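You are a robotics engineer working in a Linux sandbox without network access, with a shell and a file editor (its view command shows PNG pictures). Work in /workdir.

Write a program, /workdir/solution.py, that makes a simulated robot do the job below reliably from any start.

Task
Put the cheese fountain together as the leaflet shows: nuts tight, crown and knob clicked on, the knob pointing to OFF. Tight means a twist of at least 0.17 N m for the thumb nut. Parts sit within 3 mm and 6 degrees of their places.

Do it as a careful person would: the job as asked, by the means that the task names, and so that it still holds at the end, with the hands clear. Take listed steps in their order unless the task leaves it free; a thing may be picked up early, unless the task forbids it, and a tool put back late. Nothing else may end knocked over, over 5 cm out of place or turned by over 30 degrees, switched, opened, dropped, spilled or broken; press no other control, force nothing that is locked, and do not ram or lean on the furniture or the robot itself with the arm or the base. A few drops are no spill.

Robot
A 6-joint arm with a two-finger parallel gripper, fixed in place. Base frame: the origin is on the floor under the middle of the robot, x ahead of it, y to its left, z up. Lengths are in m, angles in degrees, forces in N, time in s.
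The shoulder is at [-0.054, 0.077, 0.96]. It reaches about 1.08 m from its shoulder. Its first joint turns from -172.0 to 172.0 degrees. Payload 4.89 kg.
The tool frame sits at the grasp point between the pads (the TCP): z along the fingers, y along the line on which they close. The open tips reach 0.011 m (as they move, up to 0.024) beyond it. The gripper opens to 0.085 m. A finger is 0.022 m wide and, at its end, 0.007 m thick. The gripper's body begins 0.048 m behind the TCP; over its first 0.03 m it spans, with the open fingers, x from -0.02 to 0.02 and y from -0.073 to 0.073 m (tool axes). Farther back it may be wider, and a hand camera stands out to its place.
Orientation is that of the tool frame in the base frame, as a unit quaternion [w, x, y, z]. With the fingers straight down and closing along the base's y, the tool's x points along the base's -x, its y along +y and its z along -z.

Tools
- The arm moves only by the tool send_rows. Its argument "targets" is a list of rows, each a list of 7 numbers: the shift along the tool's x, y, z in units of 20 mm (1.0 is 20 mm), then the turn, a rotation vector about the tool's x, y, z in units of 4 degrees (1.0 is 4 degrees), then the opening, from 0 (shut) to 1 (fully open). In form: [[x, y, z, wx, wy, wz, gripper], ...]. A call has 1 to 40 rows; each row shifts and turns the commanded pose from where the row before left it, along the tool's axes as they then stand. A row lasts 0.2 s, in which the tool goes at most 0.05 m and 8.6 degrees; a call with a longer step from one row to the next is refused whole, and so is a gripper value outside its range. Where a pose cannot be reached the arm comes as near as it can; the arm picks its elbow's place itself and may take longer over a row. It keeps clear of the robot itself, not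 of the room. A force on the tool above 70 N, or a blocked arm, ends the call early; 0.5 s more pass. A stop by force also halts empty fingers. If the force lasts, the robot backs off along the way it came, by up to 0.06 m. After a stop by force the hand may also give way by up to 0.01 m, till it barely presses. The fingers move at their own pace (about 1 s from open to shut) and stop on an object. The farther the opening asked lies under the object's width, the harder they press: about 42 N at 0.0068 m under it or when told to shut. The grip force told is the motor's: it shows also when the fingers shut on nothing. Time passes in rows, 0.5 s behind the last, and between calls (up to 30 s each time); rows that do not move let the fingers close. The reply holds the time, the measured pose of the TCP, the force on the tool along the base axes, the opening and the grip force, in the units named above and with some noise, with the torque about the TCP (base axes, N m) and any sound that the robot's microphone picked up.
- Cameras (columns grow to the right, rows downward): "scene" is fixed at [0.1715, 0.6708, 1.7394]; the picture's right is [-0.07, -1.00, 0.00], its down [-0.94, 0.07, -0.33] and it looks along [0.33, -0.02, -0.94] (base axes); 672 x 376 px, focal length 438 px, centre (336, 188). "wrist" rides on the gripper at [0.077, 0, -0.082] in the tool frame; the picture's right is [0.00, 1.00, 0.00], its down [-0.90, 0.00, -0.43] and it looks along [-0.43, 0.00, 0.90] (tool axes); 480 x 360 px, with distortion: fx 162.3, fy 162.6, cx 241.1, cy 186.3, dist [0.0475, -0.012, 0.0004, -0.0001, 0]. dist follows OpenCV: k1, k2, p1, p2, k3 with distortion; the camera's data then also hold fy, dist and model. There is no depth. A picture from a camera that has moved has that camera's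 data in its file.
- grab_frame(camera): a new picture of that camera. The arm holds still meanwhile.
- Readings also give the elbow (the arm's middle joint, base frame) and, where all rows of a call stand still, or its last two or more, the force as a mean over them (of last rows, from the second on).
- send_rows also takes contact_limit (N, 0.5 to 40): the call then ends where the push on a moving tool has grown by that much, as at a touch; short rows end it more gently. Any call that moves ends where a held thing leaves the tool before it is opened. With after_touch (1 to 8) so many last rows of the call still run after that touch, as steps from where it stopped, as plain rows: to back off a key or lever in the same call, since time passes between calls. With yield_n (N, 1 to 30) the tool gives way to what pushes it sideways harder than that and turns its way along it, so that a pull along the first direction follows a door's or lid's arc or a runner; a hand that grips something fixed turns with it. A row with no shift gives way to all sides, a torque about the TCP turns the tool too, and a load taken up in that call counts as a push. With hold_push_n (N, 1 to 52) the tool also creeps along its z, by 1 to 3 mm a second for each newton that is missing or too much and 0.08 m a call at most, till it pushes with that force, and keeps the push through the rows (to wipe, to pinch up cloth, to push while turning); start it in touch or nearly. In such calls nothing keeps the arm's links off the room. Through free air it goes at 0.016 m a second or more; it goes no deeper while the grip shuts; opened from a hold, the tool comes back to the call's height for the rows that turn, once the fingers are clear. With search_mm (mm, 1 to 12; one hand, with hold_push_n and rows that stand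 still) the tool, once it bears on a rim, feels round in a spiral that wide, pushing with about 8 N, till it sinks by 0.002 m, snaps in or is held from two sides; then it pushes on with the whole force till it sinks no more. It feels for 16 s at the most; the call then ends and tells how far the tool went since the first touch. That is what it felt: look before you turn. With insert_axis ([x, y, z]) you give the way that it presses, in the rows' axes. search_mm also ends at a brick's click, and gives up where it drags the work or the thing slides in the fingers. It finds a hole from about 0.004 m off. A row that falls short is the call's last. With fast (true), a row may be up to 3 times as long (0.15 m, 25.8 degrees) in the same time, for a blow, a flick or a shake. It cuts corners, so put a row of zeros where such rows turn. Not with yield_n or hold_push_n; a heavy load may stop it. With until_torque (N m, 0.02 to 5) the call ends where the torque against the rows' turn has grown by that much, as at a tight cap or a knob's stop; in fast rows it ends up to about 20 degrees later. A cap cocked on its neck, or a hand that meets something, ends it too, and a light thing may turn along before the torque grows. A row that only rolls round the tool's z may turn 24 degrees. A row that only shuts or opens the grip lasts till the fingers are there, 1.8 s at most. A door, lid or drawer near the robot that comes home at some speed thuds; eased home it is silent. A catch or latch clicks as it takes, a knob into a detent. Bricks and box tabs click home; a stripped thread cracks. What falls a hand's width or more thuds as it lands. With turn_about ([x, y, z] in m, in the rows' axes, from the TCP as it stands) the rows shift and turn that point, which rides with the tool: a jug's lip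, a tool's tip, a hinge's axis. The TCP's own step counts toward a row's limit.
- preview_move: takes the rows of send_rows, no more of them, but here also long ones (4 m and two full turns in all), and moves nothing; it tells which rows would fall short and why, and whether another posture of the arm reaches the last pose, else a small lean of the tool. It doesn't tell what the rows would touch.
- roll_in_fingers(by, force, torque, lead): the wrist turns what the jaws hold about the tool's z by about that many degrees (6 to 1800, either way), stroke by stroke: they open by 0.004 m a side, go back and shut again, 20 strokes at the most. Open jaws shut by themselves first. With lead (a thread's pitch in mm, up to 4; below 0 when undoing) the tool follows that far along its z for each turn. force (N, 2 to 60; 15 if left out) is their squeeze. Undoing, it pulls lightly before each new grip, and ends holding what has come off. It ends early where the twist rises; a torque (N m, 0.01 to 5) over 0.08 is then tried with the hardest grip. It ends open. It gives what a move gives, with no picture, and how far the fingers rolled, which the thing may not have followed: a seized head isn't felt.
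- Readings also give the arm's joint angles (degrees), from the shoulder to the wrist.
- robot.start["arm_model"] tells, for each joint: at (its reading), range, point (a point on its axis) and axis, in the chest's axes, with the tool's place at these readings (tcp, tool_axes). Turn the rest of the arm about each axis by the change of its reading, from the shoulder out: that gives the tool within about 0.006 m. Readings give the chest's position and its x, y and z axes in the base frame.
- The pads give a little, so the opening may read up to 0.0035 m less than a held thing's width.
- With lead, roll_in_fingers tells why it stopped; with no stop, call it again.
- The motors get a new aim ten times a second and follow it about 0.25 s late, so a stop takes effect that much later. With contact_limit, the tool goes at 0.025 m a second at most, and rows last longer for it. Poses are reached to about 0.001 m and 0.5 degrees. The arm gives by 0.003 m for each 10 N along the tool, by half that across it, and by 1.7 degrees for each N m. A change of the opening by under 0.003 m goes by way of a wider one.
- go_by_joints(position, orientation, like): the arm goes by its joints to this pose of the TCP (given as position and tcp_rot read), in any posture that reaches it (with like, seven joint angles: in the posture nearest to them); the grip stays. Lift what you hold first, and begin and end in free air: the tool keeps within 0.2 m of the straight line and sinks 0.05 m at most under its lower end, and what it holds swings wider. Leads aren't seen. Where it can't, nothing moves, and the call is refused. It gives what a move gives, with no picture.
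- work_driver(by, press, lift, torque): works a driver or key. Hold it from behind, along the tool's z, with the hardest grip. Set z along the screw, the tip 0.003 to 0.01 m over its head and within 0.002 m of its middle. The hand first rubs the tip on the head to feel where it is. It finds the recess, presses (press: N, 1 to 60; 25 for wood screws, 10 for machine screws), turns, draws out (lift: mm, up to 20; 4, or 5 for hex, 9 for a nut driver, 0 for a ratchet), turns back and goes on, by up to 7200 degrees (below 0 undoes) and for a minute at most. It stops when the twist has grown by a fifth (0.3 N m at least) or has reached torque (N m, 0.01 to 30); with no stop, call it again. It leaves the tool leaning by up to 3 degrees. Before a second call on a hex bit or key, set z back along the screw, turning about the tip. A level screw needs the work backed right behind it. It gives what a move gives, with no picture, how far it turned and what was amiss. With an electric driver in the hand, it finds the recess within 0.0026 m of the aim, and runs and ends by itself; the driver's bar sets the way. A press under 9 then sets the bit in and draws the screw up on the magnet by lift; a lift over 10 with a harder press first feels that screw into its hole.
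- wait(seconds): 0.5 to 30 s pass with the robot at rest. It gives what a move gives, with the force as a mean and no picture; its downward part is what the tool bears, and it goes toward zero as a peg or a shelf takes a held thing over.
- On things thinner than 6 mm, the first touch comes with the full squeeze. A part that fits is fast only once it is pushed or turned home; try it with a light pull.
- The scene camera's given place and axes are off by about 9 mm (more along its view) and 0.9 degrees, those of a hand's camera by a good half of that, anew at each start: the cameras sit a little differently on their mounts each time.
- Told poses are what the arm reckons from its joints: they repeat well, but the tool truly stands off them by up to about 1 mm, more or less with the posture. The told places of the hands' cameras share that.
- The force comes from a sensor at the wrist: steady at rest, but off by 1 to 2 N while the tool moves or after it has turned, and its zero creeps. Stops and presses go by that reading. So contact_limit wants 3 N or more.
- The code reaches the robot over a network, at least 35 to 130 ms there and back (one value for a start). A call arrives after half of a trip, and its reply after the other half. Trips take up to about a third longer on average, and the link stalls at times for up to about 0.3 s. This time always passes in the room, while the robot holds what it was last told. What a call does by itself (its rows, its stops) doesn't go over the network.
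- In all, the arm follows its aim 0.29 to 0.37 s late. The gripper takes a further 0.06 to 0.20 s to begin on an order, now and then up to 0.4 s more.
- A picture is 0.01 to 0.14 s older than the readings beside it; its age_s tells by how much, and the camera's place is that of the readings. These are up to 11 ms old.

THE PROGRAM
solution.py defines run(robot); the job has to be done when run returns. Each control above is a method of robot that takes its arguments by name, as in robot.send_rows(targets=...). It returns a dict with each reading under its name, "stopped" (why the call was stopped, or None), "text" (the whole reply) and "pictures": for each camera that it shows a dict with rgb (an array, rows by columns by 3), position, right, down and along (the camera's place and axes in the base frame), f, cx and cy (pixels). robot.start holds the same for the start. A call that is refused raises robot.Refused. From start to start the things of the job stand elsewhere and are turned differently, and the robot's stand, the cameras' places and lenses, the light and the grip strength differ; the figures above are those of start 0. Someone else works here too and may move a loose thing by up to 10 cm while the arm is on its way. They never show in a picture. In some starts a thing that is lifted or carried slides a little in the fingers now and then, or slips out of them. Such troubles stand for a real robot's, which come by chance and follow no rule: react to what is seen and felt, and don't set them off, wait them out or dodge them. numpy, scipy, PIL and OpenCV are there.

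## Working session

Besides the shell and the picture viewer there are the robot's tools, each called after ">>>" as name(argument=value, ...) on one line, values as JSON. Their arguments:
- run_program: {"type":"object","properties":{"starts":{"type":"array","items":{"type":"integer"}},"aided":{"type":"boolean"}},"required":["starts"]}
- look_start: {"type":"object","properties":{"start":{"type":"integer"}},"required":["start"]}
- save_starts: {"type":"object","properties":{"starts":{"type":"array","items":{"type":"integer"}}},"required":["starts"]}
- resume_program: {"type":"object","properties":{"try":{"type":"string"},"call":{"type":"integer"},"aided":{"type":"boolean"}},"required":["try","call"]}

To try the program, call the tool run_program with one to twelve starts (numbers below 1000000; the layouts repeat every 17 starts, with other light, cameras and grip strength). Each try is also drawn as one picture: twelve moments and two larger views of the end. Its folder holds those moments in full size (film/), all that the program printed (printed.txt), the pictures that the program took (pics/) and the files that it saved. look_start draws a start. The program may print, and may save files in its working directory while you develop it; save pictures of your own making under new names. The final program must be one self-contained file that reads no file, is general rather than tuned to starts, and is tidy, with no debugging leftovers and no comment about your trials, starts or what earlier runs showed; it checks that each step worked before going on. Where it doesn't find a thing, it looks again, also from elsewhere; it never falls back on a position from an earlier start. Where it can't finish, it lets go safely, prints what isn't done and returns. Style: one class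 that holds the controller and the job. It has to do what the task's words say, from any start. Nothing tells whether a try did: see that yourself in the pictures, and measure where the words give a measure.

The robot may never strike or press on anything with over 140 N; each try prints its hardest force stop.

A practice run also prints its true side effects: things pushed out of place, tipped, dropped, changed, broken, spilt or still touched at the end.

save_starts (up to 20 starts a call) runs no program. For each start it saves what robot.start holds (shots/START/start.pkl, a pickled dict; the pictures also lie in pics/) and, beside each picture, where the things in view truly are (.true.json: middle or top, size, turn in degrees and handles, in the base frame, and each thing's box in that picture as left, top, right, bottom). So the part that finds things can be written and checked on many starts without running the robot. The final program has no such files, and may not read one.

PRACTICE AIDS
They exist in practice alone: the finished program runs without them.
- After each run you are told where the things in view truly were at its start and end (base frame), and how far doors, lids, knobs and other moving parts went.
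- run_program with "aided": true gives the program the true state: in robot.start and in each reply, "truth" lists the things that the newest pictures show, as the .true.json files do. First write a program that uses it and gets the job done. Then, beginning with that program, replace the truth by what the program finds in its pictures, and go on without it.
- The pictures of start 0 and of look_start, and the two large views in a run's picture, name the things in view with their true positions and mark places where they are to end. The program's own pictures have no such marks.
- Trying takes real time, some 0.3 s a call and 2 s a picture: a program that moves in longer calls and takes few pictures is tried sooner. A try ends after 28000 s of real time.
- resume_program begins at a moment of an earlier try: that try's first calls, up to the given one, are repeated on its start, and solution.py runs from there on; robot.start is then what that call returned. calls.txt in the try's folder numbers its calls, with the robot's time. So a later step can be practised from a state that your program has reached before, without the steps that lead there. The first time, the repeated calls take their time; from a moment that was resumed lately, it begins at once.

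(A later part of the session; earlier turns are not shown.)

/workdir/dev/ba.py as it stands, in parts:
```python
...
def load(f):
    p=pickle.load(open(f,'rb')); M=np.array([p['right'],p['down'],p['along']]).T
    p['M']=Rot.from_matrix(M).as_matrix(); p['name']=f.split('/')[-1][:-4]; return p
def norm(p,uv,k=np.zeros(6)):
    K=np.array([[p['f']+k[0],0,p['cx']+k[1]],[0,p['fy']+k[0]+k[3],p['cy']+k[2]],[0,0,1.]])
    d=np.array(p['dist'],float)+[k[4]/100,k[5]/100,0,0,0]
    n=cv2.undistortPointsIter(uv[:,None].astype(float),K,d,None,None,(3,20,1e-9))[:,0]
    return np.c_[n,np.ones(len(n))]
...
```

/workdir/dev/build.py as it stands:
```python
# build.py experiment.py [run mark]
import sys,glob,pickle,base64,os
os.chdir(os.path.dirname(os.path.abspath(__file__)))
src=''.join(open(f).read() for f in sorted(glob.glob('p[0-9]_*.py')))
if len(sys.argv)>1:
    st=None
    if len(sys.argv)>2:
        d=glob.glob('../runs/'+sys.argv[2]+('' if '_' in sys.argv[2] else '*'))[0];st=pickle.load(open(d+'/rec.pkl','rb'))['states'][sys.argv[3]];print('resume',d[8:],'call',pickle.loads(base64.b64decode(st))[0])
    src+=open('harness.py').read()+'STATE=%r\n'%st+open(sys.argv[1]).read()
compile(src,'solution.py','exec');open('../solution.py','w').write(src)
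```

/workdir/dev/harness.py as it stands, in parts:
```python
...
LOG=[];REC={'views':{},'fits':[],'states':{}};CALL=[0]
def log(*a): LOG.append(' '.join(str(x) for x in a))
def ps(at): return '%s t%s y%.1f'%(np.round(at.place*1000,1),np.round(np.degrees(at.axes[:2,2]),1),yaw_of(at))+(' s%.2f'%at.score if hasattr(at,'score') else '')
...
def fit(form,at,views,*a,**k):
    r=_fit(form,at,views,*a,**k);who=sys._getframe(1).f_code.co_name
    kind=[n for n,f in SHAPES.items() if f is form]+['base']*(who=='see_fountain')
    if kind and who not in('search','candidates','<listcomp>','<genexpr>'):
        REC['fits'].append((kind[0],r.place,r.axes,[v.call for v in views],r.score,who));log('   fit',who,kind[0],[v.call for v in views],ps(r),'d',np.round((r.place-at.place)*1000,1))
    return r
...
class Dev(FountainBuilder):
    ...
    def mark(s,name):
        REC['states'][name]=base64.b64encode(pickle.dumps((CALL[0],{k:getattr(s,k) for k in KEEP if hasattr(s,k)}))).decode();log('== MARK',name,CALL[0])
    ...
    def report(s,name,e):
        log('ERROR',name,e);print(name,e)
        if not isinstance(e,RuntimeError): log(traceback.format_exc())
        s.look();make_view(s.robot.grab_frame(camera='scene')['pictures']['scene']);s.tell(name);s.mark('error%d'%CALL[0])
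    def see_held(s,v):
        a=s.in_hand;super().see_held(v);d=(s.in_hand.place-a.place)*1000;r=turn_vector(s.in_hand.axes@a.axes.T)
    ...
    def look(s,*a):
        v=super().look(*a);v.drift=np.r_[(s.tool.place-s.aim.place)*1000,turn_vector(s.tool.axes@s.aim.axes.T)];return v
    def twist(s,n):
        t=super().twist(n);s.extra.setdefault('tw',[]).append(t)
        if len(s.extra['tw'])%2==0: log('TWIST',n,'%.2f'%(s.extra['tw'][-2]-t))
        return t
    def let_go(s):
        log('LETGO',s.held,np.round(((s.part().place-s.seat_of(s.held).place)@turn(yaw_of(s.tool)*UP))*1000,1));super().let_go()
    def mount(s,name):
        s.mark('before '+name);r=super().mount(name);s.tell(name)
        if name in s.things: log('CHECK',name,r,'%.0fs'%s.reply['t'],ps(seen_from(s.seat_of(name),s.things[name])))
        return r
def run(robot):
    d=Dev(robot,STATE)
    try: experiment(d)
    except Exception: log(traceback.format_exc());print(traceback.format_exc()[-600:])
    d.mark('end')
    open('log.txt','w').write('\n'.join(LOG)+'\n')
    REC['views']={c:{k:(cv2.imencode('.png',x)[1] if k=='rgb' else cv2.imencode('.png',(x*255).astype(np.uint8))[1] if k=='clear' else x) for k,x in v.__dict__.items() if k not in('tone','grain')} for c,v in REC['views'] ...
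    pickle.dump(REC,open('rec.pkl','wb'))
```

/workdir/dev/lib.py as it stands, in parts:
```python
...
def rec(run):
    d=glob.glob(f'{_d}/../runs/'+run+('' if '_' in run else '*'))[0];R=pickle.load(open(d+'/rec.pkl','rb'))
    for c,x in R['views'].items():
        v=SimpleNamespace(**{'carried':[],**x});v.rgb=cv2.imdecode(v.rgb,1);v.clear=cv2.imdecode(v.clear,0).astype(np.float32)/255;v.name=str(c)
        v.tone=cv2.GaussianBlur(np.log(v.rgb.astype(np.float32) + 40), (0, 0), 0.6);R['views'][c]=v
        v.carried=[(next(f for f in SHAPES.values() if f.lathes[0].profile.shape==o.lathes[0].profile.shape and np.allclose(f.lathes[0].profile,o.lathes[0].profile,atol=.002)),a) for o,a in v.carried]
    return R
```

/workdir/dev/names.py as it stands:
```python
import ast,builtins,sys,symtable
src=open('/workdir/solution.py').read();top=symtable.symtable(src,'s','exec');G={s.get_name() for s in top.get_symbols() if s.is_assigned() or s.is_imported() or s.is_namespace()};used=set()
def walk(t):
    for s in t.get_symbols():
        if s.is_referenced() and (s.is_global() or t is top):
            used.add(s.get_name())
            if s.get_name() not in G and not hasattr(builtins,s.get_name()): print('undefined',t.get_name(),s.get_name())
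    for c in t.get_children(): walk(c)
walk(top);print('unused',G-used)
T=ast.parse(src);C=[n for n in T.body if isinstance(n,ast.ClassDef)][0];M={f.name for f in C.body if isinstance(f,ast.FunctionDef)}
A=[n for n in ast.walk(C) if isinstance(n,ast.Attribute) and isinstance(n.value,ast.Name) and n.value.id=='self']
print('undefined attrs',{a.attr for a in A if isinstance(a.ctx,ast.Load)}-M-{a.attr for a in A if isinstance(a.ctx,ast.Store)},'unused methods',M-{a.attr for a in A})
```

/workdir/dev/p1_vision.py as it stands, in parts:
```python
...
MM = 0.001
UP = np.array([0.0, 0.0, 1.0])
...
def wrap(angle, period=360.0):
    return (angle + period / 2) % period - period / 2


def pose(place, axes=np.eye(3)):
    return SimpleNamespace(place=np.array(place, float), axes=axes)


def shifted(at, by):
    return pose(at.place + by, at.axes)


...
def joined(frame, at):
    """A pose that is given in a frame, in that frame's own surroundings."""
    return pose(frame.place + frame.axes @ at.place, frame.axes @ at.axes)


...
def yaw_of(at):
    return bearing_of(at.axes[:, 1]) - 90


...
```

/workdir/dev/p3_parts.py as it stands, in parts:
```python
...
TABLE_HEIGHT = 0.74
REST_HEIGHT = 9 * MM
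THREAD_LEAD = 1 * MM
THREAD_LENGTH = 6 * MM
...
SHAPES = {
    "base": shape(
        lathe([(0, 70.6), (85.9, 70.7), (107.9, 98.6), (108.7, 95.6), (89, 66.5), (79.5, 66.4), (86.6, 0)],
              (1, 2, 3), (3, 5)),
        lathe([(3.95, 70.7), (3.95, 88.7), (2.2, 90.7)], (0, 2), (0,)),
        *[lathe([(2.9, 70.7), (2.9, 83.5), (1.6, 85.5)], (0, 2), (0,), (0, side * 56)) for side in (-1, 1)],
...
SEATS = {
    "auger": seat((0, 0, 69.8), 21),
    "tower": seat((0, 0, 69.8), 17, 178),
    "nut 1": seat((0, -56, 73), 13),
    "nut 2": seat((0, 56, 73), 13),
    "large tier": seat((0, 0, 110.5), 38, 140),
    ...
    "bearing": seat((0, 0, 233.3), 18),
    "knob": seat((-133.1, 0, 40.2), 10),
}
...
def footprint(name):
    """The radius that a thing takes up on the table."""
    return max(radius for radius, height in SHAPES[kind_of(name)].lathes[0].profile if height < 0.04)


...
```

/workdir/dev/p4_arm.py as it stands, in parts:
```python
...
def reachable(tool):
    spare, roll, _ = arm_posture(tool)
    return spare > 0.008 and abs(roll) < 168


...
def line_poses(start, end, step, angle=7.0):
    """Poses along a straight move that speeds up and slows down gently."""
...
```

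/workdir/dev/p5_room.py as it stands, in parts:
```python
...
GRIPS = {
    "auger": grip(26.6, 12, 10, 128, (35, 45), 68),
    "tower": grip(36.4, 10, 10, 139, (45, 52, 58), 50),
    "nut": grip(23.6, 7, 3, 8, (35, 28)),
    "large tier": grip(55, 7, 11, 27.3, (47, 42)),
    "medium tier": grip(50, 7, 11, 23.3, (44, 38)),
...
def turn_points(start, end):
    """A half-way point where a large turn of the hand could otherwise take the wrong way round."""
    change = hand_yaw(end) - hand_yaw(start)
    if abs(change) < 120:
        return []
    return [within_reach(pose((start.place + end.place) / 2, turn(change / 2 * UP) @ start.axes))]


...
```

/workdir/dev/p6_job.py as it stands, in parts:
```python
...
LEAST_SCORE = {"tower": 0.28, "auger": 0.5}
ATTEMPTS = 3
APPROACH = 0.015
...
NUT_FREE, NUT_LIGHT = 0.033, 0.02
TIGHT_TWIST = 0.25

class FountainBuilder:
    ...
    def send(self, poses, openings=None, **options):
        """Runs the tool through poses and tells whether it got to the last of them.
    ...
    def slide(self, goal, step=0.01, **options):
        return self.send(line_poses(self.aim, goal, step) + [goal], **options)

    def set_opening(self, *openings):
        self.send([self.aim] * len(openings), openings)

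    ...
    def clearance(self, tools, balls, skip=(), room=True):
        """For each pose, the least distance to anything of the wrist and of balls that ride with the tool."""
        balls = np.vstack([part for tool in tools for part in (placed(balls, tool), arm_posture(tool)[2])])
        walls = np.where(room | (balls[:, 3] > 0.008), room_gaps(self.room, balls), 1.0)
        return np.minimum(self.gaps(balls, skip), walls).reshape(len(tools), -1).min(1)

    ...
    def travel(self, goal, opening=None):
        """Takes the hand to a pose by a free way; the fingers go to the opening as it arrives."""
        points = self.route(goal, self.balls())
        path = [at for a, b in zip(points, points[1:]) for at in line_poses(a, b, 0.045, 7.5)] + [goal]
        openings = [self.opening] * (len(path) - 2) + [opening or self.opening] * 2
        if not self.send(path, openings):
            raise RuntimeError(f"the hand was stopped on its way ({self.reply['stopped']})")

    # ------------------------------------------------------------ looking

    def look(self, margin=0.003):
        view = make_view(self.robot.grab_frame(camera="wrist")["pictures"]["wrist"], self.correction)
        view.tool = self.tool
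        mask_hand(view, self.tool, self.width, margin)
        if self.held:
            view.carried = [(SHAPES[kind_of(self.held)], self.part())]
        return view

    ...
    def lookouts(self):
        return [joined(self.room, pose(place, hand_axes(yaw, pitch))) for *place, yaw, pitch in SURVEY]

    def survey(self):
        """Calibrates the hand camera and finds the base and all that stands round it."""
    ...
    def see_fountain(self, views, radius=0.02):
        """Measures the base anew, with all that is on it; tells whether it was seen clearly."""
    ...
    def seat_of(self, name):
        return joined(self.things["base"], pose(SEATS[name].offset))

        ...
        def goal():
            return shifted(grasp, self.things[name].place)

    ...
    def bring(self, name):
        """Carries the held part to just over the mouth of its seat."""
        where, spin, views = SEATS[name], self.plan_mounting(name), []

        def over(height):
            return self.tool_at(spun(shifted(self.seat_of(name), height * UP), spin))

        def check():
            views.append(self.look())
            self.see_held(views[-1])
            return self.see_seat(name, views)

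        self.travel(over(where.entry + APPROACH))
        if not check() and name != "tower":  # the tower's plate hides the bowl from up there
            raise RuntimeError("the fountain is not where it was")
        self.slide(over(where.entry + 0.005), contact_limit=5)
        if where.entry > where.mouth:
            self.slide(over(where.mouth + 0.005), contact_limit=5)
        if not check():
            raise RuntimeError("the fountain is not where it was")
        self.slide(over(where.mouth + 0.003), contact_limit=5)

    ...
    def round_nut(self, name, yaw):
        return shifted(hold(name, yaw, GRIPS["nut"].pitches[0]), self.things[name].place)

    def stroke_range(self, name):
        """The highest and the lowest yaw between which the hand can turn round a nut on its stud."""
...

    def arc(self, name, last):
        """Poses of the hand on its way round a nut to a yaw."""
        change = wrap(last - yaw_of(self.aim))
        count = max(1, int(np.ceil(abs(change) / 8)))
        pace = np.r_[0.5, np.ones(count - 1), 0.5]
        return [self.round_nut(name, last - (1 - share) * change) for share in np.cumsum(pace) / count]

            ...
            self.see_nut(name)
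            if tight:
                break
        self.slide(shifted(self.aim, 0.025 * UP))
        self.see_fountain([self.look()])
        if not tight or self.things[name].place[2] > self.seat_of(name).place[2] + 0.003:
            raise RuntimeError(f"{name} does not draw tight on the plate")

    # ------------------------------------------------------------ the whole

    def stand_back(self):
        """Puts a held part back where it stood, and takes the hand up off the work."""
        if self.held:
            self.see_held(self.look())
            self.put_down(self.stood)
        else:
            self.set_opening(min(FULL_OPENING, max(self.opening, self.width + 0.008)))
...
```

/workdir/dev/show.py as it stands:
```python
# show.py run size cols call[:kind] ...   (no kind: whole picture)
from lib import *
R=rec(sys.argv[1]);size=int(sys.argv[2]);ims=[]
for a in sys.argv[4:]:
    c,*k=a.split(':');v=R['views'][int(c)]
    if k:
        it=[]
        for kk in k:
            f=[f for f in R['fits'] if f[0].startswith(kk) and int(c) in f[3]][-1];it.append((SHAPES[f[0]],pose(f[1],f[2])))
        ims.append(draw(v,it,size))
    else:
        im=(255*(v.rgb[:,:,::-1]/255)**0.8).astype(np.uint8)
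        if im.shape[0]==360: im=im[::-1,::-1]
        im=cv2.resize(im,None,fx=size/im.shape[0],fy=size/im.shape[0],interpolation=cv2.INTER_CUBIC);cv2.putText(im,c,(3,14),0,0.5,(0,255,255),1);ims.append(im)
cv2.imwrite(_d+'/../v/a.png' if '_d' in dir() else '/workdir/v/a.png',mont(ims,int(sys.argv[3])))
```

```bash
cd /workdir/dev; cat > /tmp/t.py <<'E'
import pickle,sys
R=pickle.load(open(f'../runs/017_start5/rec.pkl','rb'))
for c in (1476,1478,1482,1484,1486,1560,1562,1564,1586,1590,1592,1594,1601):
    tr=R['truth'][c]
    print(c,[(t['centre'],t['yaw'],t['tilt'],t['foot_top_z']) for t in tr if t['name'] in('heat knob',)])
E
python3 /tmp/t.py; for r in 017_start4 017_start10 015_start1 015_start2 015_start3 015_start14; do echo $r; W=140 ./L $r | tac | grep -m1 -B7 "see_held knob" | tac | grep -v fountain | cut -c1-130; done; python3 show.py 017_start5 400 3 1484:knob 1486:knob 1594:knob
```

```text
1476 [([0.472, 0.3, 0.749], -40.0, 0, [0.74, 0.758])]
1478 [([0.472, 0.3, 0.749], -40.0, 0, [0.74, 0.758])]
1482 [([0.473, 0.299, 0.779], -40.0, 1, [0.77, 0.788])]
1484 [([0.352, 0.553, 0.816], -42.0, 1, [0.806, 0.825])]
1486 [([0.353, 0.553, 0.805], -41.0, 1, [0.796, 0.815])]
1560 [([0.353, 0.554, 0.806], -36.0, 18, [0.792, 0.821])]
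1562 [([0.353, 0.554, 0.806], -36.0, 18, [0.792, 0.821])]
1564 [([0.47, 0.299, 0.781], -40.0, 5, [0.77, 0.791])]
1586 [([0.471, 0.299, 0.749], -40.0, 0, [0.74, 0.758])]
1590 [([0.471, 0.299, 0.78], -40.0, 0, [0.771, 0.789])]
1592 [([0.352, 0.552, 0.813], -41.0, 1, [0.803, 0.822])]
1594 [([0.353, 0.553, 0.802], -41.0, 1, [0.793, 0.811])]
1601 [([0.355, 0.554, 0.789], -41.0, 0, [0.78, 0.798])]
017_start4
 fit see_held knob [1166] [391.6 657.9 796.2] t[0.2 -0.1] y48.6 s0.32 d [0.1 0. 0.1]
#1167 1654s slide<bring<mount 2 {'cl': 5} [389.5 655.8 822.9] F [0.4,-0.4,0.2] T [0.05,0.06,0.02] w29.9 g29 
#1168 1654s centre_on<insert<mount 1 [389.5 655.8 822.9] F [0.3,-0.3,0.1] T [0.04,0.05,0.01] w29.9 g28 
#1169 1655s centre_on<insert<mount 1 [389.3 654.4 823.2] F [-0.1,0.0,-0.3] T [0.01,0.0,0.0] w29.9 g29 
#1170 1658s sink<insert<mount 10 {'cl': 6} [388.4 654.8 809.7] F [-3.9,0.4,0.6] T [0.1,-0.04,0.03] w29.9 g29 row 9: CONTACT {'hear
LETGO knob [-0.9 0.5 -0.2]
#1171 1659s set_opening<let_go<let_go 1 [390.3 654.5 810.6] F [-0.91,-0.55,0.05] T [0.13,0.04,0.0] w42.1 g0 
017_start10
 fit see_held knob [1467] [405.2 667.3 795.3] t[-0.3 -0.5] y43.2 s0.31 d [0. -0. 0.1]
#1468 2052s slide<bring<mount 2 {'cl': 5} [402.5 664.5 822.3] F [0.3,0.3,0.8] T [-0.07,0.07,-0.02] w30.0 g31 
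#1469 2055s sink<insert<mount 10 {'cl': 6} [402. 664.7 809.1] F [-0.1,-0.5,-0.1] T [0.1,0.04,0.02] w30.0 g31 row 10: CONTACT {'hea
LETGO knob [-0.5 0.4 -0.3]
#1470 2057s set_opening<let_go<let_go 1 [402.8 665.4 809.1] F [0.02,-0.5,-0.88] T [0.1,-0.01,0.01] w42.0 g0 
#1471 2059s slide<let_go<let_go 8 [403. 664.7 849.2] F [0.0,-0.2,-2.8] T [0.09,-0.05,0.0] w42.0 g0 
015_start1
 fit see_held knob [246] [387.5 593.7 772.3] t[-2. -0.6] y44.8 s0.29 d [0.2 0.6 0.6]
#247 487s let_go 2 [384.9 590.9 803.5] F [1.4,2.8,9.0] T [-0.03,-0.04,0.0] w41.9 g0 {'heard': 'pop'}
#248 489s slide<let_go 8 [385. 589.7 839.2] F [-0.3,0.2,-0.3] T [-0.03,-0.02,-0.02] w41.3 g0 
 fit check_seated knob [249] [387.7 590.5 771.1] t[-0.4 -1.7] y44.8 s0.34 d [0.2 -3.2 -1.3]
 TRUE heat knob [0.389,0.594,0.789] yaw -53.0 tilt 0 [0.78,0.798]
CHECK knob [4.3 0.8 -8.7] [387.7 590.5 771.1] t[-0.4 -1.7] y44.8 s0.34
015_start2
 fit see_held knob [248] [399. 680. 772.1] t[0.7 0.7] y46.6 s0.25 d [0.7 0.6 0.9]
#249 506s let_go 2 [397.2 678.3 801.1] F [1.5,0.4,13.5] T [0.01,0.05,0.0] w44.4 g2 
#250 509s slide<let_go 8 [396. 676.7 834.] F [0.7,0.0,-0.2] T [-0.01,0.1,0.01] w41.3 g0 
 fit check_seated knob [251] [398.9 680.3 782.1] t[-0.4 -0.8] y46.5 s0.58 d [0.8 1.3 4.7]
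 TRUE heat knob [0.4,0.681,0.789] yaw -42.0 tilt 0 [0.78,0.798]
CHECK knob [-1.8 -0.5 1.7] [398.9 680.3 782.1] t[-0.4 -0.8] y46.5 s0.58
015_start3
 fit see_held knob [289] [386.9 664.6 771.1] t[0.5 0.5] y45.4 s0.27 d [0.4 0.4 0.6]
#290 569s let_go 2 [385. 663.5 800.3] F [1.9,1.0,13.6] T [-0.07,0.09,-0.01] w43.7 g2 
#291 571s slide<let_go 8 [384.1 662.5 832.9] F [0.1,0.0,-0.2] T [0.01,0.01,0.0] w41.2 g0 
 fit check_seated knob [292] [386.4 665.2 781.2] t[-0.3 -0.5] y45.4 s0.56 d [1. 1.8 4.7]
 TRUE heat knob [0.389,0.665,0.789] yaw -43.0 tilt 0 [0.78,0.798]
CHECK knob [-1.7 -1.6 1.7] [386.4 665.2 781.2] t[-0.3 -0.5] y45.4 s0.56
015_start14
 fit see_held knob [233] [298.8 627.3 771.1] t[-0.4 0.3] y43.8 s0.25 d [0.3 0.4 0.6]
#234 480s let_go 2 [296.3 624.7 802.7] F [2.2,1.0,7.9] T [-0.01,0.04,0.02] w42.1 g0 
#235 482s slide<let_go 8 [295.5 623.7 838.3] F [1.0,-0.2,0.3] T [0.02,0.16,0.0] w41.3 g0 
 fit check_seated knob [236] [299.4 627.1 780.2] t[-0.1 -0.7] y43.8 s0.55 d [1.1 0.6 4.7]
 TRUE heat knob [0.3,0.628,0.789] yaw -50.0 tilt 0 [0.78,0.798]
CHECK knob [-1.2 -0.7 1.1] [299.4 627.1 780.2] t[-0.1 -0.7] y43.8 s0.55
```

View /workdir/v/a.png

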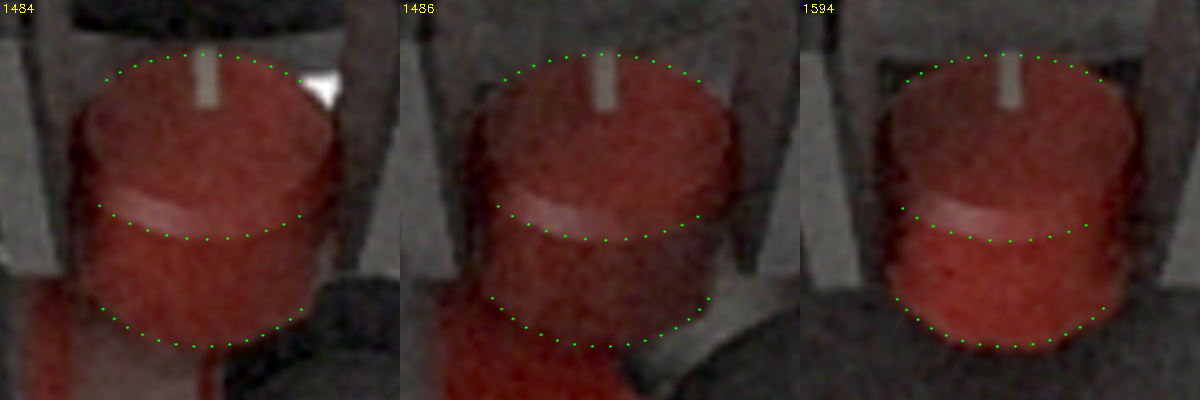

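```bash
cd /workdir/dev; python3 show.py 017_start5 400 3 1486 1594 1402 1406 1414 1570; python3 - <<'E'
import pickle
R=pickle.load(open(f'../runs/017_start5/rec.pkl','rb'))
last=None
for c,tr in sorted(R['truth'].items()):
    x=[(t['centre'],t['yaw'],t['tilt']) for t in tr or [] if t['name'].startswith('small')]
    if x and x!=last: print(c,x);last=x
E
```

```text
1 [([0.245, 0.605, 0.755], -45.0, 0)]
1399 [([0.245, 0.605, 0.785], -47.0, 0)]
1402 [([0.371, 0.498, 0.771], -175.0, 116)]
1484 [([0.359, 0.53, 0.796], -168.0, 177)]
1486 [([0.358, 0.53, 0.803], -170.0, 154)]
1560 [([0.355, 0.533, 0.803], -173.0, 153)]
1564 [([0.372, 0.465, 0.755], 174.0, 180)]
```

View /workdir/v/a.png

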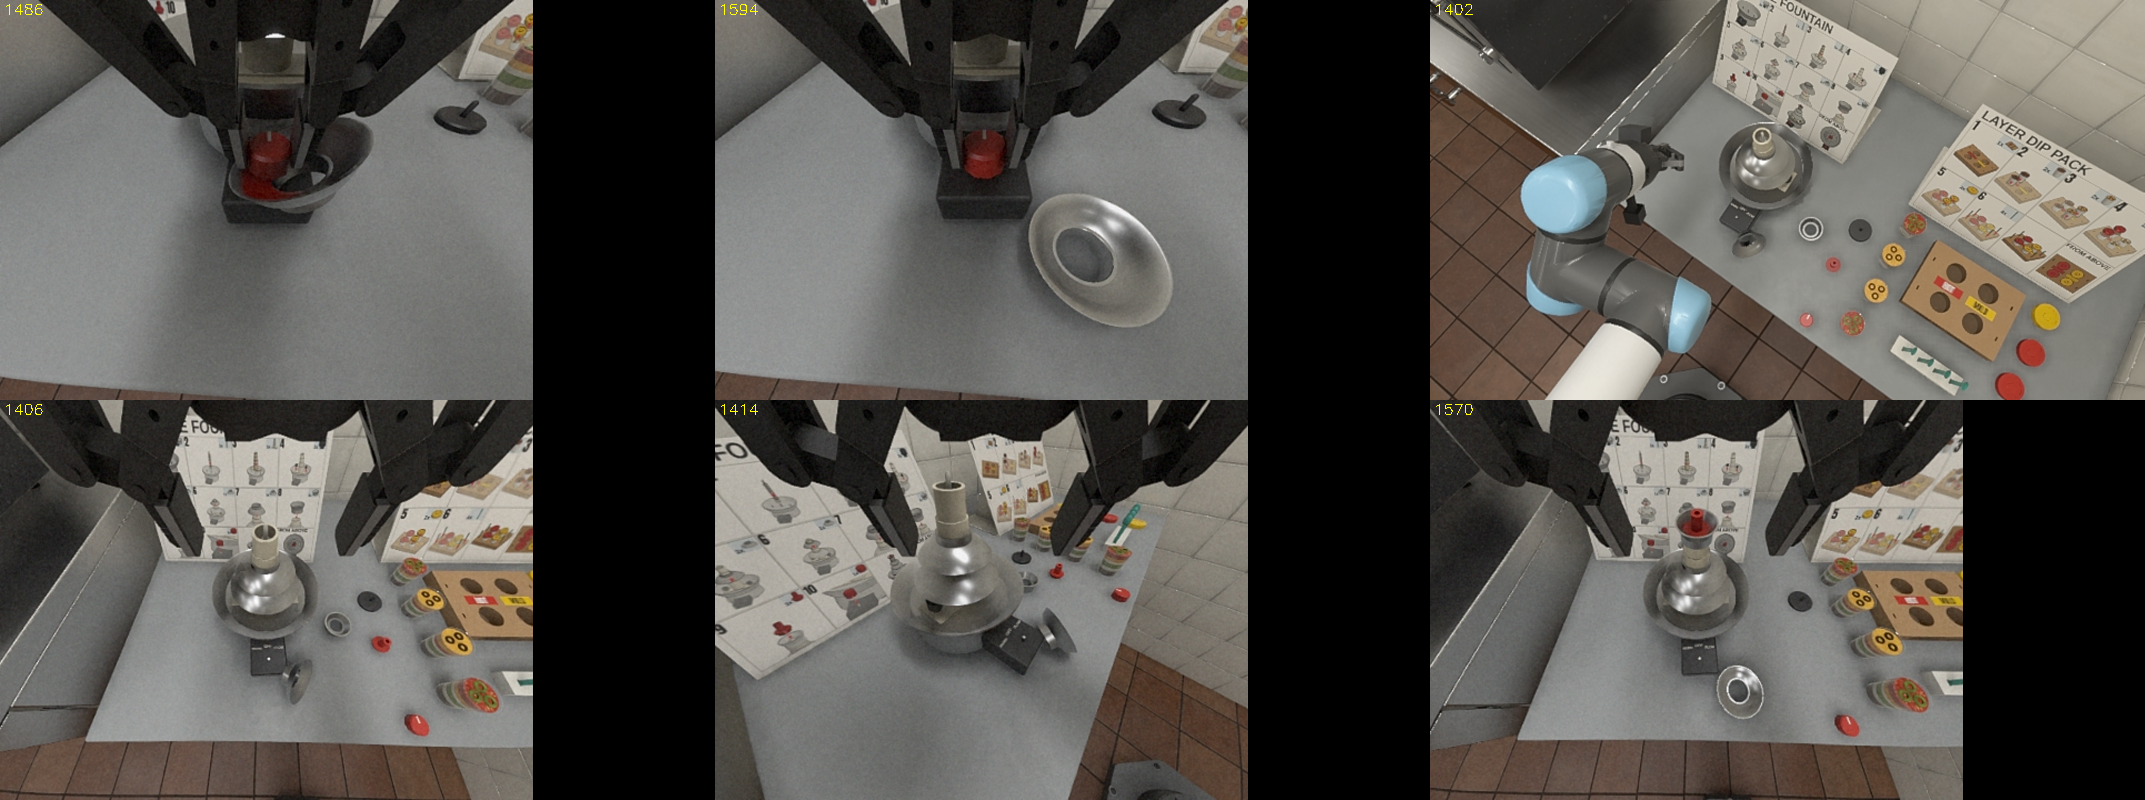

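```bash
cd /workdir/dev; python3 - <<'E'
import re
s=open('p6_job.py').read()
a=s.index('    def arc(self');b=s.index('    # ------------------------------------------------------------ the whole')
s=s[:a]+'''    def arc(self, name, last, step=8):
        """Poses of the hand on its way round a nut to a yaw."""
        change = wrap(last - yaw_of(self.aim))
        count = max(1, int(np.ceil(abs(change) / step)))
        pace = np.r_[0.5, np.ones(count - 1), 0.5]
        return [self.round_nut(name, last - (1 - share) * change) for share in np.cumsum(pace) / count]

    def regrip(self, name, yaw, opening):
        path = [self.aim, *self.arc(name, yaw)]
        if not self.send(path + path[-1:] * 2, [NUT_FREE] * (len(path) + 1) + [opening]):
            raise RuntimeError("the hand was stopped at the nut")
        if abs(self.width - GRIPS["nut"].width) > 0.0022:
            raise RuntimeError("the fingers missed the nut")

    def see_nut(self, name):
        self.set_opening(GRIPS["nut"].opening)
        at = fit(SHAPES["nut"], pose(self.things[name].place), [self.look()], (1.5, 1.5, 0.7, 0, 0, 0))
        if at.score < 0.2:
            raise RuntimeError("it is not seen on its stud")
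        self.things[name] = at

    def run_down(self, name, high, low):
        """Turns a nut down to the tower's plate, with a grip so light that the fingers slip there."""
        thread = min(self.things[name].place[2] - self.seat_of(name).place[2], THREAD_LENGTH)
        gain = (high - low) / 360 * THREAD_LEAD
        for stroke in range(int(np.ceil(thread / gain))):
            self.regrip(name, high, NUT_LIGHT)
            self.send(self.arc(name, low), until_torque=TWISTS[0])
            self.things[name] = shifted(self.things[name], -gain * UP)
            if stroke % 3 == 2:
                self.see_nut(name)

    def draw_tight(self, name, high, low):
        """Turns a nut on in slow, firm strokes; tells whether two in a row ended at the twist asked for."""
        stops = 0
        for twist in TWISTS:
            self.see_nut(name)
            self.regrip(name, high, 0)
            self.send(self.arc(name, max(low, high - 54), 4), until_torque=twist)
            stops = stops + 1 if "torque" in (self.reply["stopped"] or "") else 0
            if stops == 2:
                return True
        return False

    def screw_down(self, name):
        high, low = self.stroke_range(name)
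        tools = {yaw: self.round_nut(name, yaw) for yaw in np.arange(low, high, 6)}
        merits = self.merits(name, tools, 0.025)
        if not merits:
            raise RuntimeError("the hand has no room at the nut")
        entry = max(merits, key=merits.get)
        self.travel(shifted(tools[entry], 0.025 * UP), GRIPS["nut"].opening)
        self.see_nut(name)
        if not self.slide(self.round_nut(name, entry), contact_limit=4):
            raise RuntimeError("the hand met something near the nut")
        self.run_down(name, high, low)
        tight = self.draw_tight(name, high, low)
        self.set_opening(GRIPS["nut"].opening)
        self.send(self.arc(name, entry))
        self.slide(shifted(self.aim, 0.025 * UP))
        self.see_nut(name)
        self.see_fountain([self.look()])
        if not tight or self.things[name].place[2] > self.seat_of(name).place[2] + 0.003:
            raise RuntimeError("it does not draw tight on the plate")

'''+s[b:]
s=s.replace("TIGHT_TWIST = 0.25","TWISTS = [0.3] * 6 + [0.23] * 10")
s=s.replace('''    # ------------------------------------------------------------ looking
''','''    def carry(self, goal):
        """Takes a held part to a pose, low over the table for as long as there is room, where a fall does least harm."""
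        start, balls, last = self.aim, self.balls(), None
        level = pose([*goal.place[:2], start.place[2]], goal.axes)
        points = [start, *turn_points(start, level), level]
        for at in [at for a, b in zip(points, points[1:]) for at in line_poses(a, b, 0.015, 6)]:
            column = [shifted(at, up * UP) for up in (0.03, 0.06, 0.09, 0.12)]
            apart = np.linalg.norm((joined(at, self.in_hand).place - self.things["base"].place)[:2])
            if apart < BOWL_RADIUS + footprint(self.held) + 0.03 or self.clearance(column, balls).min() < 0.012:
                break
            if reachable(at) and self.clearance([at], balls) > 0.02:
                last = at
        if last and np.linalg.norm(last.place - start.place) > 0.02:
            self.travel(last)
        self.travel(goal)

    # ------------------------------------------------------------ looking
''')
s=s.replace("        self.travel(over(where.entry + APPROACH))","        self.carry(over(where.entry + APPROACH))")
s=s.replace("ATTEMPTS = 3","ATTEMPTS = 5")
open('p6_job.py','w').write(s)
s=open('p3_parts.py').read()
s=s.replace("REST_HEIGHT = 9 * MM","REST_HEIGHT = 9 * MM\nBOWL_RADIUS = 109 * MM").replace("(-133.1, 0, 40.2)","(-133.7, 0, 40.2)")
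open('p3_parts.py','w').write(s)
s=open('harness.py').read()
a=s.index('    def twist');b=s.index('    def let_go')
s=s[:a]+'''    def send(s,*a,**k):
        y=yaw_of(s.aim);r=super().send(*a,**k)
        if 'until_torque' in k and (not r or s.opening==0): log('TWIST',k['until_torque'],'firm' if s.opening==0 else 'light','turned %.0f'%wrap(y-yaw_of(s.tool)),'free' if r else 'STOP','g%.0f'%s.reply['grasp_force'],'Tz',s.reply['wrist_torque'][2],[t['yaw'] for t in s.robot.truth or [] if t['name']=='thumb nut' and np.linalg.norm(t['centre']-s.tool.place)<.04])
        return r
'''+s[b:]
s=s.replace("s.mark('error%d'%CALL[0])","s.mark('error%d'%CALL[0])\n        if any(w in str(e) for w in STOPON): raise KeyboardInterrupt(str(e))").replace("except Exception: log","except BaseException: log").replace("LOG=[];","STOPON=();LOG=[];").replace("print(traceback.format_exc()[-600:])","print(traceback.format_exc()[-200:])")
open('harness.py','w').write(s)
E
cat > x9.py <<'E'
STOPON=('nowhere','draw tight')
def experiment(s):
    s.survey()
    for n,a in s.things.items(): log(n,ps(a))
    for name in SEATS:
        if not s.mount(name): break
    s.stand_back();s.travel(s.lookouts()[0])
E
python3 build.py x9.py; python3 names.py
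```

```text
unused {'time', 'run', 'maximum_filter'}
undefined attrs set() unused methods {'build', '__init__'}
```

>>> run_program(starts=[2,6,7,9,11,12,13,17,18,20,25,32], aided=true)

```text
start 2: the program did not end by itself; ended at 489 s after 182 calls; force stops 0; side effects: none; picture: runs/018_start2/film.png
truly, at the start (base frame, m): fountain base middle [0.471, 0.757, 0.789], turned -43.0 degrees; auger middle [0.636, 0.573, 0.839], turned -40.0 degrees; fountain tower middle [0.752, 0.69, 0.824], turned -145.0 degrees; large fountain tier middle [0.365, 0.956, 0.758], turned -39.0 degrees; medium fountain tier middle [0.212, 0.817, 0.756], turned -51.0 degrees; small fountain tier middle [0.28, 0.711, 0.755], turned -45.0 degrees; auger bearing middle [0.561, 0.538, 0.757], turned 129.0 degrees; thumb nut middle [0.613, 0.483, 0.751], turned 42.0 degrees; thumb nut middle [0.506, 0.505, 0.751], turned 162.0 degrees; fountain crown middle [0.589, 0.634, 0.753], turned 134.0 degrees; heat knob middle [0.443, 0.493, 0.749], turned -14.0 degrees
truly, at the end (base frame, m): fountain base middle [0.471, 0.757, 0.789], turned -43.0 degrees; auger middle [0.488, 0.774, 0.9], turned -23.0 degrees; fountain tower middle [0.488, 0.776, 0.894], turned -43.0 degrees; large fountain tier middle [0.365, 0.956, 0.758], turned -39.0 degrees; medium fountain tier middle [0.212, 0.817, 0.756], turned -51.0 degrees; small fountain tier middle [0.28, 0.711, 0.755], turned -45.0 degrees; thumb nut middle [0.613, 0.483, 0.751], turned 42.0 degrees; thumb nut middle [0.529, 0.737, 0.825], turned 178.0 degrees; fountain crown middle [0.589, 0.634, 0.753], turned 134.0 degrees; auger rest middle [0.636, 0.573, 0.754], turned -40.0 degrees; fountain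 leaflet middle [0.621, 0.996, 0.873], turned -44.0 degrees; mild dip cup middle [0.723, 0.507, 0.774], turned 55.0 degrees; hot dip cup middle [0.79, 0.568, 0.774], turned -45.0 degrees; mild dip cup middle [0.665, 0.438, 0.774], turned 105.0 degrees
tower it slipped out of the fingers
tower it slipped out of the fingers

start 6: the program ran to its end; ended at 1273 s after 440 calls; force stops 0; side effects: none; picture: runs/018_start6/film.png
truly, at the start (base frame, m): fountain base middle [0.47, 0.75, 0.789], turned -45.0 degrees; auger middle [0.668, 0.566, 0.839], turned -36.0 degrees; fountain tower middle [0.711, 0.685, 0.824], turned -79.0 degrees; large fountain tier middle [0.364, 0.972, 0.758], turned 74.0 degrees; medium fountain tier middle [0.196, 0.793, 0.756], turned 138.0 degrees; small fountain tier middle [0.275, 0.7, 0.755], turned -42.0 degrees; auger bearing middle [0.491, 0.542, 0.757], turned 122.0 degrees; thumb nut middle [0.29, 0.872, 0.751], turned 133.0 degrees; thumb nut middle [0.413, 0.521, 0.751], turned -176.0 degrees; fountain crown middle [0.539, 0.598, 0.753], turned -46.0 degrees; heat knob middle [0.588, 0.482, 0.749], turned -173.0 degrees; hot dip cup middle [0.6, 0.38, 0.774], turned 5.0 degrees; mild dip cup middle [0.665, 0.438, 0.774], turned 105.0 degrees; tasting spoon middle [0.704, 0.308, 0.793], turned -45.0 degrees; tasting spoon middle [0.731, 0.281, 0.793], turned -45.0 degrees; mild dip cup middle [0.723, 0.507, 0.774], turned 55.0 degrees
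truly, at the end (base frame, m): fountain base middle [0.465, 0.746, 0.789], turned -38.0 degrees; fountain tower middle [0.48, 0.766, 0.894], turned -38.0 degrees; large fountain tier middle [0.48, 0.766, 0.869], turned 91.0 degrees; medium fountain tier middle [0.48, 0.766, 0.908], turned 116.0 degrees; small fountain tier middle [0.48, 0.766, 0.944], turned -56.0 degrees; auger bearing middle [0.48, 0.766, 0.99], turned 121.0 degrees; fountain crown middle [0.48, 0.766, 0.981], turned -41.0 degrees; heat knob middle [0.399, 0.661, 0.789], turned -38.0 degrees; auger rest middle [0.668, 0.566, 0.754], turned -36.0 degrees
truly, parts that move: mini oven timer dial turns from 0 (shut) to 270 (open) degrees: 0 at the start, 0 to 0 on the way, 0 at the end

start 7: the program ran to its end; ended at 798 s after 363 calls; force stops 0; side effects: none; picture: runs/018_start7/film.png
truly, at the start (base frame, m): fountain base middle [0.465, 0.741, 0.789], turned -45.0 degrees; auger middle [0.681, 0.573, 0.839], turned -39.0 degrees; fountain tower middle [0.769, 0.694, 0.824], turned 69.0 degrees; large fountain tier middle [0.359, 0.948, 0.758], turned 59.0 degrees; medium fountain tier middle [0.217, 0.818, 0.756], turned -50.0 degrees; small fountain tier middle [0.276, 0.714, 0.755], turned -45.0 degrees; auger bearing middle [0.448, 0.506, 0.757], turned 3.0 degrees; thumb nut middle [0.603, 0.655, 0.751], turned -79.0 degrees; thumb nut middle [0.6, 0.539, 0.751], turned 69.0 degrees; fountain crown middle [0.536, 0.566, 0.753], turned 137.0 degrees; heat knob middle [0.381, 0.568, 0.749], turned -125.0 degrees
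truly, at the end (base frame, m): fountain base middle [0.466, 0.741, 0.789], turned -45.0 degrees; auger middle [0.483, 0.758, 0.9], turned -7.0 degrees; fountain tower middle [0.483, 0.759, 0.894], turned 135.0 degrees; large fountain tier middle [0.359, 0.948, 0.758], turned 59.0 degrees; medium fountain tier middle [0.217, 0.818, 0.756], turned -50.0 degrees; small fountain tier middle [0.276, 0.714, 0.755], turned -45.0 degrees; auger bearing middle [0.448, 0.506, 0.757], turned 3.0 degrees; thumb nut middle [0.523, 0.719, 0.824], turned -66.0 degrees; thumb nut middle [0.6, 0.539, 0.751], turned 69.0 degrees; fountain crown middle [0.536, 0.566, 0.753], turned 137.0 degrees; heat knob middle [0.381, 0.568, 0.749], turned -125.0 degrees; fountain leaflet middle [0.543, 0.944, 0.822], turned -24.0 degrees
truly, parts that move: mini oven timer dial turns from 0 (shut) to 270 (open) degrees: 0 at the start, 0 to 0 on the way, 0 at the end; mini oven temperature dial turns from 0 (shut) to 270 (open) degrees: 0 at the start, 0 to 0 on the way, 0 at the end
tower the tower does not go onto its seat
nut 2 the nut 2 is not where it was
nut 2 the nut 2 is not where it was
nut 2 the nut 2 is not where it was
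nut 2 the nut 2 is not where it was
nut 2 the nut 2 is not where it was

start 9: the simulator could not run this start; take another

start 11: the simulator could not run this start; take another

start 12: the program ran to its end; ended at 1102 s after 398 calls; force stops 0; side effects: none; picture: runs/018_start12/film.png
truly, at the start (base frame, m): fountain base middle [0.525, 0.623, 0.789], turned -49.0 degrees; auger middle [0.693, 0.392, 0.839], turned -69.0 degrees; fountain tower middle [0.814, 0.555, 0.824], turned -36.0 degrees; large fountain tier middle [0.431, 0.824, 0.758], turned 137.0 degrees; medium fountain tier middle [0.281, 0.711, 0.756], turned 105.0 degrees; small fountain tier middle [0.348, 0.558, 0.755], turned -53.0 degrees; auger bearing middle [0.728, 0.49, 0.757], turned 162.0 degrees; thumb nut middle [0.561, 0.359, 0.751], turned -7.0 degrees; thumb nut middle [0.658, 0.46, 0.751], turned -134.0 degrees; fountain crown middle [0.625, 0.321, 0.753], turned 110.0 degrees; heat knob middle [0.557, 0.443, 0.749], turned -140.0 degrees
truly, at the end (base frame, m): fountain base middle [0.518, 0.619, 0.789], turned -39.0 degrees; fountain tower middle [0.534, 0.639, 0.894], turned -39.0 degrees; large fountain tier middle [0.533, 0.639, 0.869], turned 159.0 degrees; medium fountain tier middle [0.534, 0.639, 0.908], turned 106.0 degrees; small fountain tier middle [0.534, 0.639, 0.944], turned -56.0 degrees; auger bearing middle [0.534, 0.638, 0.99], turned -178.0 degrees; fountain crown middle [0.534, 0.639, 0.981], turned 155.0 degrees; heat knob middle [0.45, 0.536, 0.789], turned -40.0 degrees; auger rest middle [0.693, 0.392, 0.754], turned -69.0 degrees
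medium tier it slipped out of the fingers

start 13: the program ran to its end; ended at 1049 s after 358 calls; force stops 0; side effects: none; picture: runs/018_start13/film.png
truly, at the start (base frame, m): fountain base middle [0.465, 0.67, 0.789], turned -45.0 degrees; auger middle [0.643, 0.469, 0.839], turned -46.0 degrees; fountain tower middle [0.735, 0.628, 0.824], turned -11.0 degrees; large fountain tier middle [0.358, 0.85, 0.758], turned 138.0 degrees; medium fountain tier middle [0.181, 0.727, 0.756], turned -75.0 degrees; small fountain tier middle [0.294, 0.621, 0.755], turned -42.0 degrees; auger bearing middle [0.579, 0.394, 0.757], turned 47.0 degrees; thumb nut middle [0.368, 0.512, 0.751], turned 72.0 degrees; thumb nut middle [0.51, 0.455, 0.751], turned -162.0 degrees; fountain crown middle [0.577, 0.522, 0.753], turned 74.0 degrees; heat knob middle [0.461, 0.41, 0.749], turned -56.0 degrees; hot dip cup middle [0.6, 0.31, 0.774], turned 5.0 degrees; mild dip cup middle [0.665, 0.367, 0.774], turned 105.0 degrees; tasting spoon middle [0.704, 0.237, 0.793], turned -45.0 degrees; auger rest middle [0.643, 0.469, 0.754], turned -46.0 degrees; mild dip cup middle [0.723, 0.437, 0.774], turned 55.0 degrees
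truly, at the end (base frame, m): fountain base middle [0.457, 0.667, 0.789], turned -35.0 degrees; fountain tower middle [0.472, 0.687, 0.894], turned -35.0 degrees; large fountain tier middle [0.472, 0.687, 0.869], turned 161.0 degrees; medium fountain tier middle [0.471, 0.687, 0.908], turned -91.0 degrees; small fountain tier middle [0.471, 0.687, 0.944], turned -53.0 degrees; auger bearing middle [0.471, 0.687, 0.99], turned 78.0 degrees; fountain crown middle [0.472, 0.687, 0.981], turned 106.0 degrees; heat knob middle [0.395, 0.579, 0.789], turned -35.0 degrees; auger rest middle [0.643, 0.469, 0.754], turned -46.0 degrees
truly, parts that move: mini oven timer dial turns from 0 (shut) to 270 (open) degrees: 0 at the start, 0 to 0 on the way, 0 at the end

start 17: the simulator could not run this start; take another

start 18: the simulator could not run this start; take another

start 20: the program ran to its end; ended at 722 s after 306 calls; force stops 0; side effects: none; picture: runs/018_start20/film.png
truly, at the start (base frame, m): fountain base middle [0.465, 0.741, 0.789], turned -45.0 degrees; auger middle [0.648, 0.67, 0.839], turned -71.0 degrees; fountain tower middle [0.784, 0.756, 0.824], turned -145.0 degrees; large fountain tier middle [0.369, 0.939, 0.758], turned -45.0 degrees; medium fountain tier middle [0.224, 0.852, 0.756], turned -66.0 degrees; small fountain tier middle [0.285, 0.701, 0.755], turned -46.0 degrees; auger bearing middle [0.476, 0.523, 0.757], turned 81.0 degrees; thumb nut middle [0.622, 0.498, 0.751], turned 57.0 degrees; thumb nut middle [0.335, 0.582, 0.751], turned -83.0 degrees; fountain crown middle [0.59, 0.6, 0.753], turned -48.0 degrees; heat knob middle [0.556, 0.489, 0.749], turned 14.0 degrees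; tasting spoon middle [0.704, 0.308, 0.793], turned -45.0 degrees; hot dip cup middle [0.6, 0.38, 0.774], turned 5.0 degrees; tasting spoon middle [0.731, 0.281, 0.793], turned -45.0 degrees; tasting spoon middle [0.757, 0.254, 0.793], turned -45.0 degrees; tasting spoon middle [0.784, 0.227, 0.793], turned -45.0 degrees
truly, at the end (base frame, m): fountain base middle [0.465, 0.74, 0.789], turned -45.0 degrees; auger middle [0.483, 0.758, 0.9], turned -45.0 degrees; fountain tower middle [0.482, 0.758, 0.894], turned 135.0 degrees; large fountain tier middle [0.369, 0.939, 0.758], turned -45.0 degrees; medium fountain tier middle [0.224, 0.852, 0.756], turned -66.0 degrees; small fountain tier middle [0.285, 0.701, 0.755], turned -46.0 degrees; auger bearing middle [0.476, 0.523, 0.757], turned 81.0 degrees; thumb nut middle [0.622, 0.498, 0.751], turned 57.0 degrees; thumb nut middle [0.522, 0.718, 0.824], turned -115.0 degrees; fountain crown middle [0.59, 0.6, 0.753], turned -48.0 degrees; heat knob middle [0.556, 0.489, 0.749], turned 14.0 degrees; auger rest middle [0.648, 0.67, 0.754], turned -71.0 degrees; fountain leaflet middle [0.548, 0.942, 0.821], turned -19.0 degrees
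truly, parts that move: mini oven timer dial turns from 0 (shut) to 270 (open) degrees: 0 at the start, 0 to 0 on the way, 0 at the end; mini oven temperature dial turns from 0 (shut) to 270 (open) degrees: 0 at the start, 0 to 0 on the way, 0 at the end
nut 1 it is not seen on its stud
nut 1 it is not seen on its stud
nut 1 it is not seen on its stud
nut 1 it is not seen on its stud
nut 1 it is not seen on its stud

start 25: the program ran to its end; ended at 126 s after 57 calls; force stops 0; side effects: none; picture: runs/018_start25/film.png
truly, at the start (base frame, m): fountain base middle [0.571, 0.705, 0.789], turned -45.0 degrees; auger middle [0.726, 0.521, 0.839], turned -45.0 degrees; fountain tower middle [0.843, 0.648, 0.824], turned -119.0 degrees; large fountain tier middle [0.487, 0.904, 0.758], turned -142.0 degrees; medium fountain tier middle [0.317, 0.811, 0.756], turned 65.0 degrees; small fountain tier middle [0.388, 0.663, 0.755], turned -38.0 degrees; auger bearing middle [0.541, 0.48, 0.757], turned 173.0 degrees; thumb nut middle [0.431, 0.598, 0.751], turned -139.0 degrees; thumb nut middle [0.466, 0.533, 0.751], turned 62.0 degrees; fountain crown middle [0.702, 0.603, 0.753], turned -47.0 degrees; heat knob middle [0.607, 0.468, 0.749], turned -137.0 degrees; hot dip cup middle [0.706, 0.345, 0.774], turned 5.0 degrees; tasting spoon middle [0.81, 0.272, 0.793], turned -45.0 degrees; tasting spoon middle [0.837, 0.245, 0.793], turned -45.0 degrees; tasting spoon middle [0.863, 0.218, 0.793], turned -45.0 degrees; tasting spoon middle [0.89, 0.192, 0.793], turned -45.0 degrees
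truly, at the end (base frame, m): fountain base middle [0.571, 0.705, 0.789], turned -45.0 degrees; auger middle [0.576, 0.708, 0.9], turned -29.0 degrees; fountain tower middle [0.843, 0.648, 0.824], turned -119.0 degrees; large fountain tier middle [0.487, 0.904, 0.758], turned -142.0 degrees; medium fountain tier middle [0.317, 0.811, 0.756], turned 65.0 degrees; small fountain tier middle [0.388, 0.663, 0.755], turned -38.0 degrees; auger bearing middle [0.541, 0.48, 0.757], turned 173.0 degrees; thumb nut middle [0.431, 0.598, 0.751], turned -139.0 degrees; thumb nut middle [0.466, 0.533, 0.751], turned 62.0 degrees; fountain crown middle [0.702, 0.603, 0.753], turned -47.0 degrees; heat knob middle [0.607, 0.468, 0.749], turned -137.0 degrees
truly, parts that move: mini oven timer dial turns from 0 (shut) to 270 (open) degrees: 0 at the start, 0 to 0 on the way, 0 at the end
auger the auger is not seen on its seat
auger the auger is nowhere to be seen
rt
    if any(w in str(e) for w in STOPON): raise KeyboardInterrupt(str(e))
                                         ^^^^^^^^^^^^^^^^^^^^^^^^^^^^^^^
KeyboardInterrupt: the auger is nowhere to be seen

start 32: the program ran to its end; ended at 1169 s after 406 calls; force stops 0; side effects: none; picture: runs/018_start32/film.png
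truly, at the start (base frame, m): fountain base middle [0.465, 0.67, 0.789], turned -45.0 degrees; auger middle [0.561, 0.527, 0.839], turned -42.0 degrees; fountain tower middle [0.708, 0.575, 0.824], turned -49.0 degrees; large fountain tier middle [0.362, 0.866, 0.758], turned -55.0 degrees; medium fountain tier middle [0.206, 0.757, 0.756], turned 50.0 degrees; small fountain tier middle [0.277, 0.607, 0.755], turned -48.0 degrees; auger bearing middle [0.734, 0.681, 0.757], turned -175.0 degrees; thumb nut middle [0.381, 0.484, 0.751], turned -131.0 degrees; thumb nut middle [0.485, 0.407, 0.751], turned -160.0 degrees; fountain crown middle [0.607, 0.43, 0.753], turned -140.0 degrees; heat knob middle [0.522, 0.47, 0.749], turned -64.0 degrees; tasting spoon middle [0.73, 0.21, 0.793], turned -45.0 degrees; tasting spoon middle [0.704, 0.237, 0.793], turned -45.0 degrees; tasting spoon middle [0.757, 0.183, 0.793], turned -45.0 degrees; tasting spoon middle [0.784, 0.157, 0.793], turned -45.0 degrees; hot dip cup middle [0.6, 0.31, 0.774], turned 5.0 degrees
truly, at the end (base frame, m): fountain base middle [0.457, 0.664, 0.789], turned -39.0 degrees; fountain tower middle [0.472, 0.684, 0.894], turned -40.0 degrees; large fountain tier middle [0.472, 0.684, 0.869], turned -28.0 degrees; medium fountain tier middle [0.472, 0.684, 0.909], turned 28.0 degrees; small fountain tier middle [0.472, 0.684, 0.944], turned -42.0 degrees; auger bearing middle [0.473, 0.684, 0.99], turned -179.0 degrees; fountain crown middle [0.472, 0.684, 0.981], turned -101.0 degrees; heat knob middle [0.389, 0.581, 0.789], turned -39.0 degrees; auger rest middle [0.561, 0.527, 0.754], turned -42.0 degrees
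truly, parts that move: mini oven timer dial turns from 0 (shut) to 270 (open) degrees: 0 at the start, 0 to 0 on the way, 0 at the end
small tier it slipped out of the fingers
```

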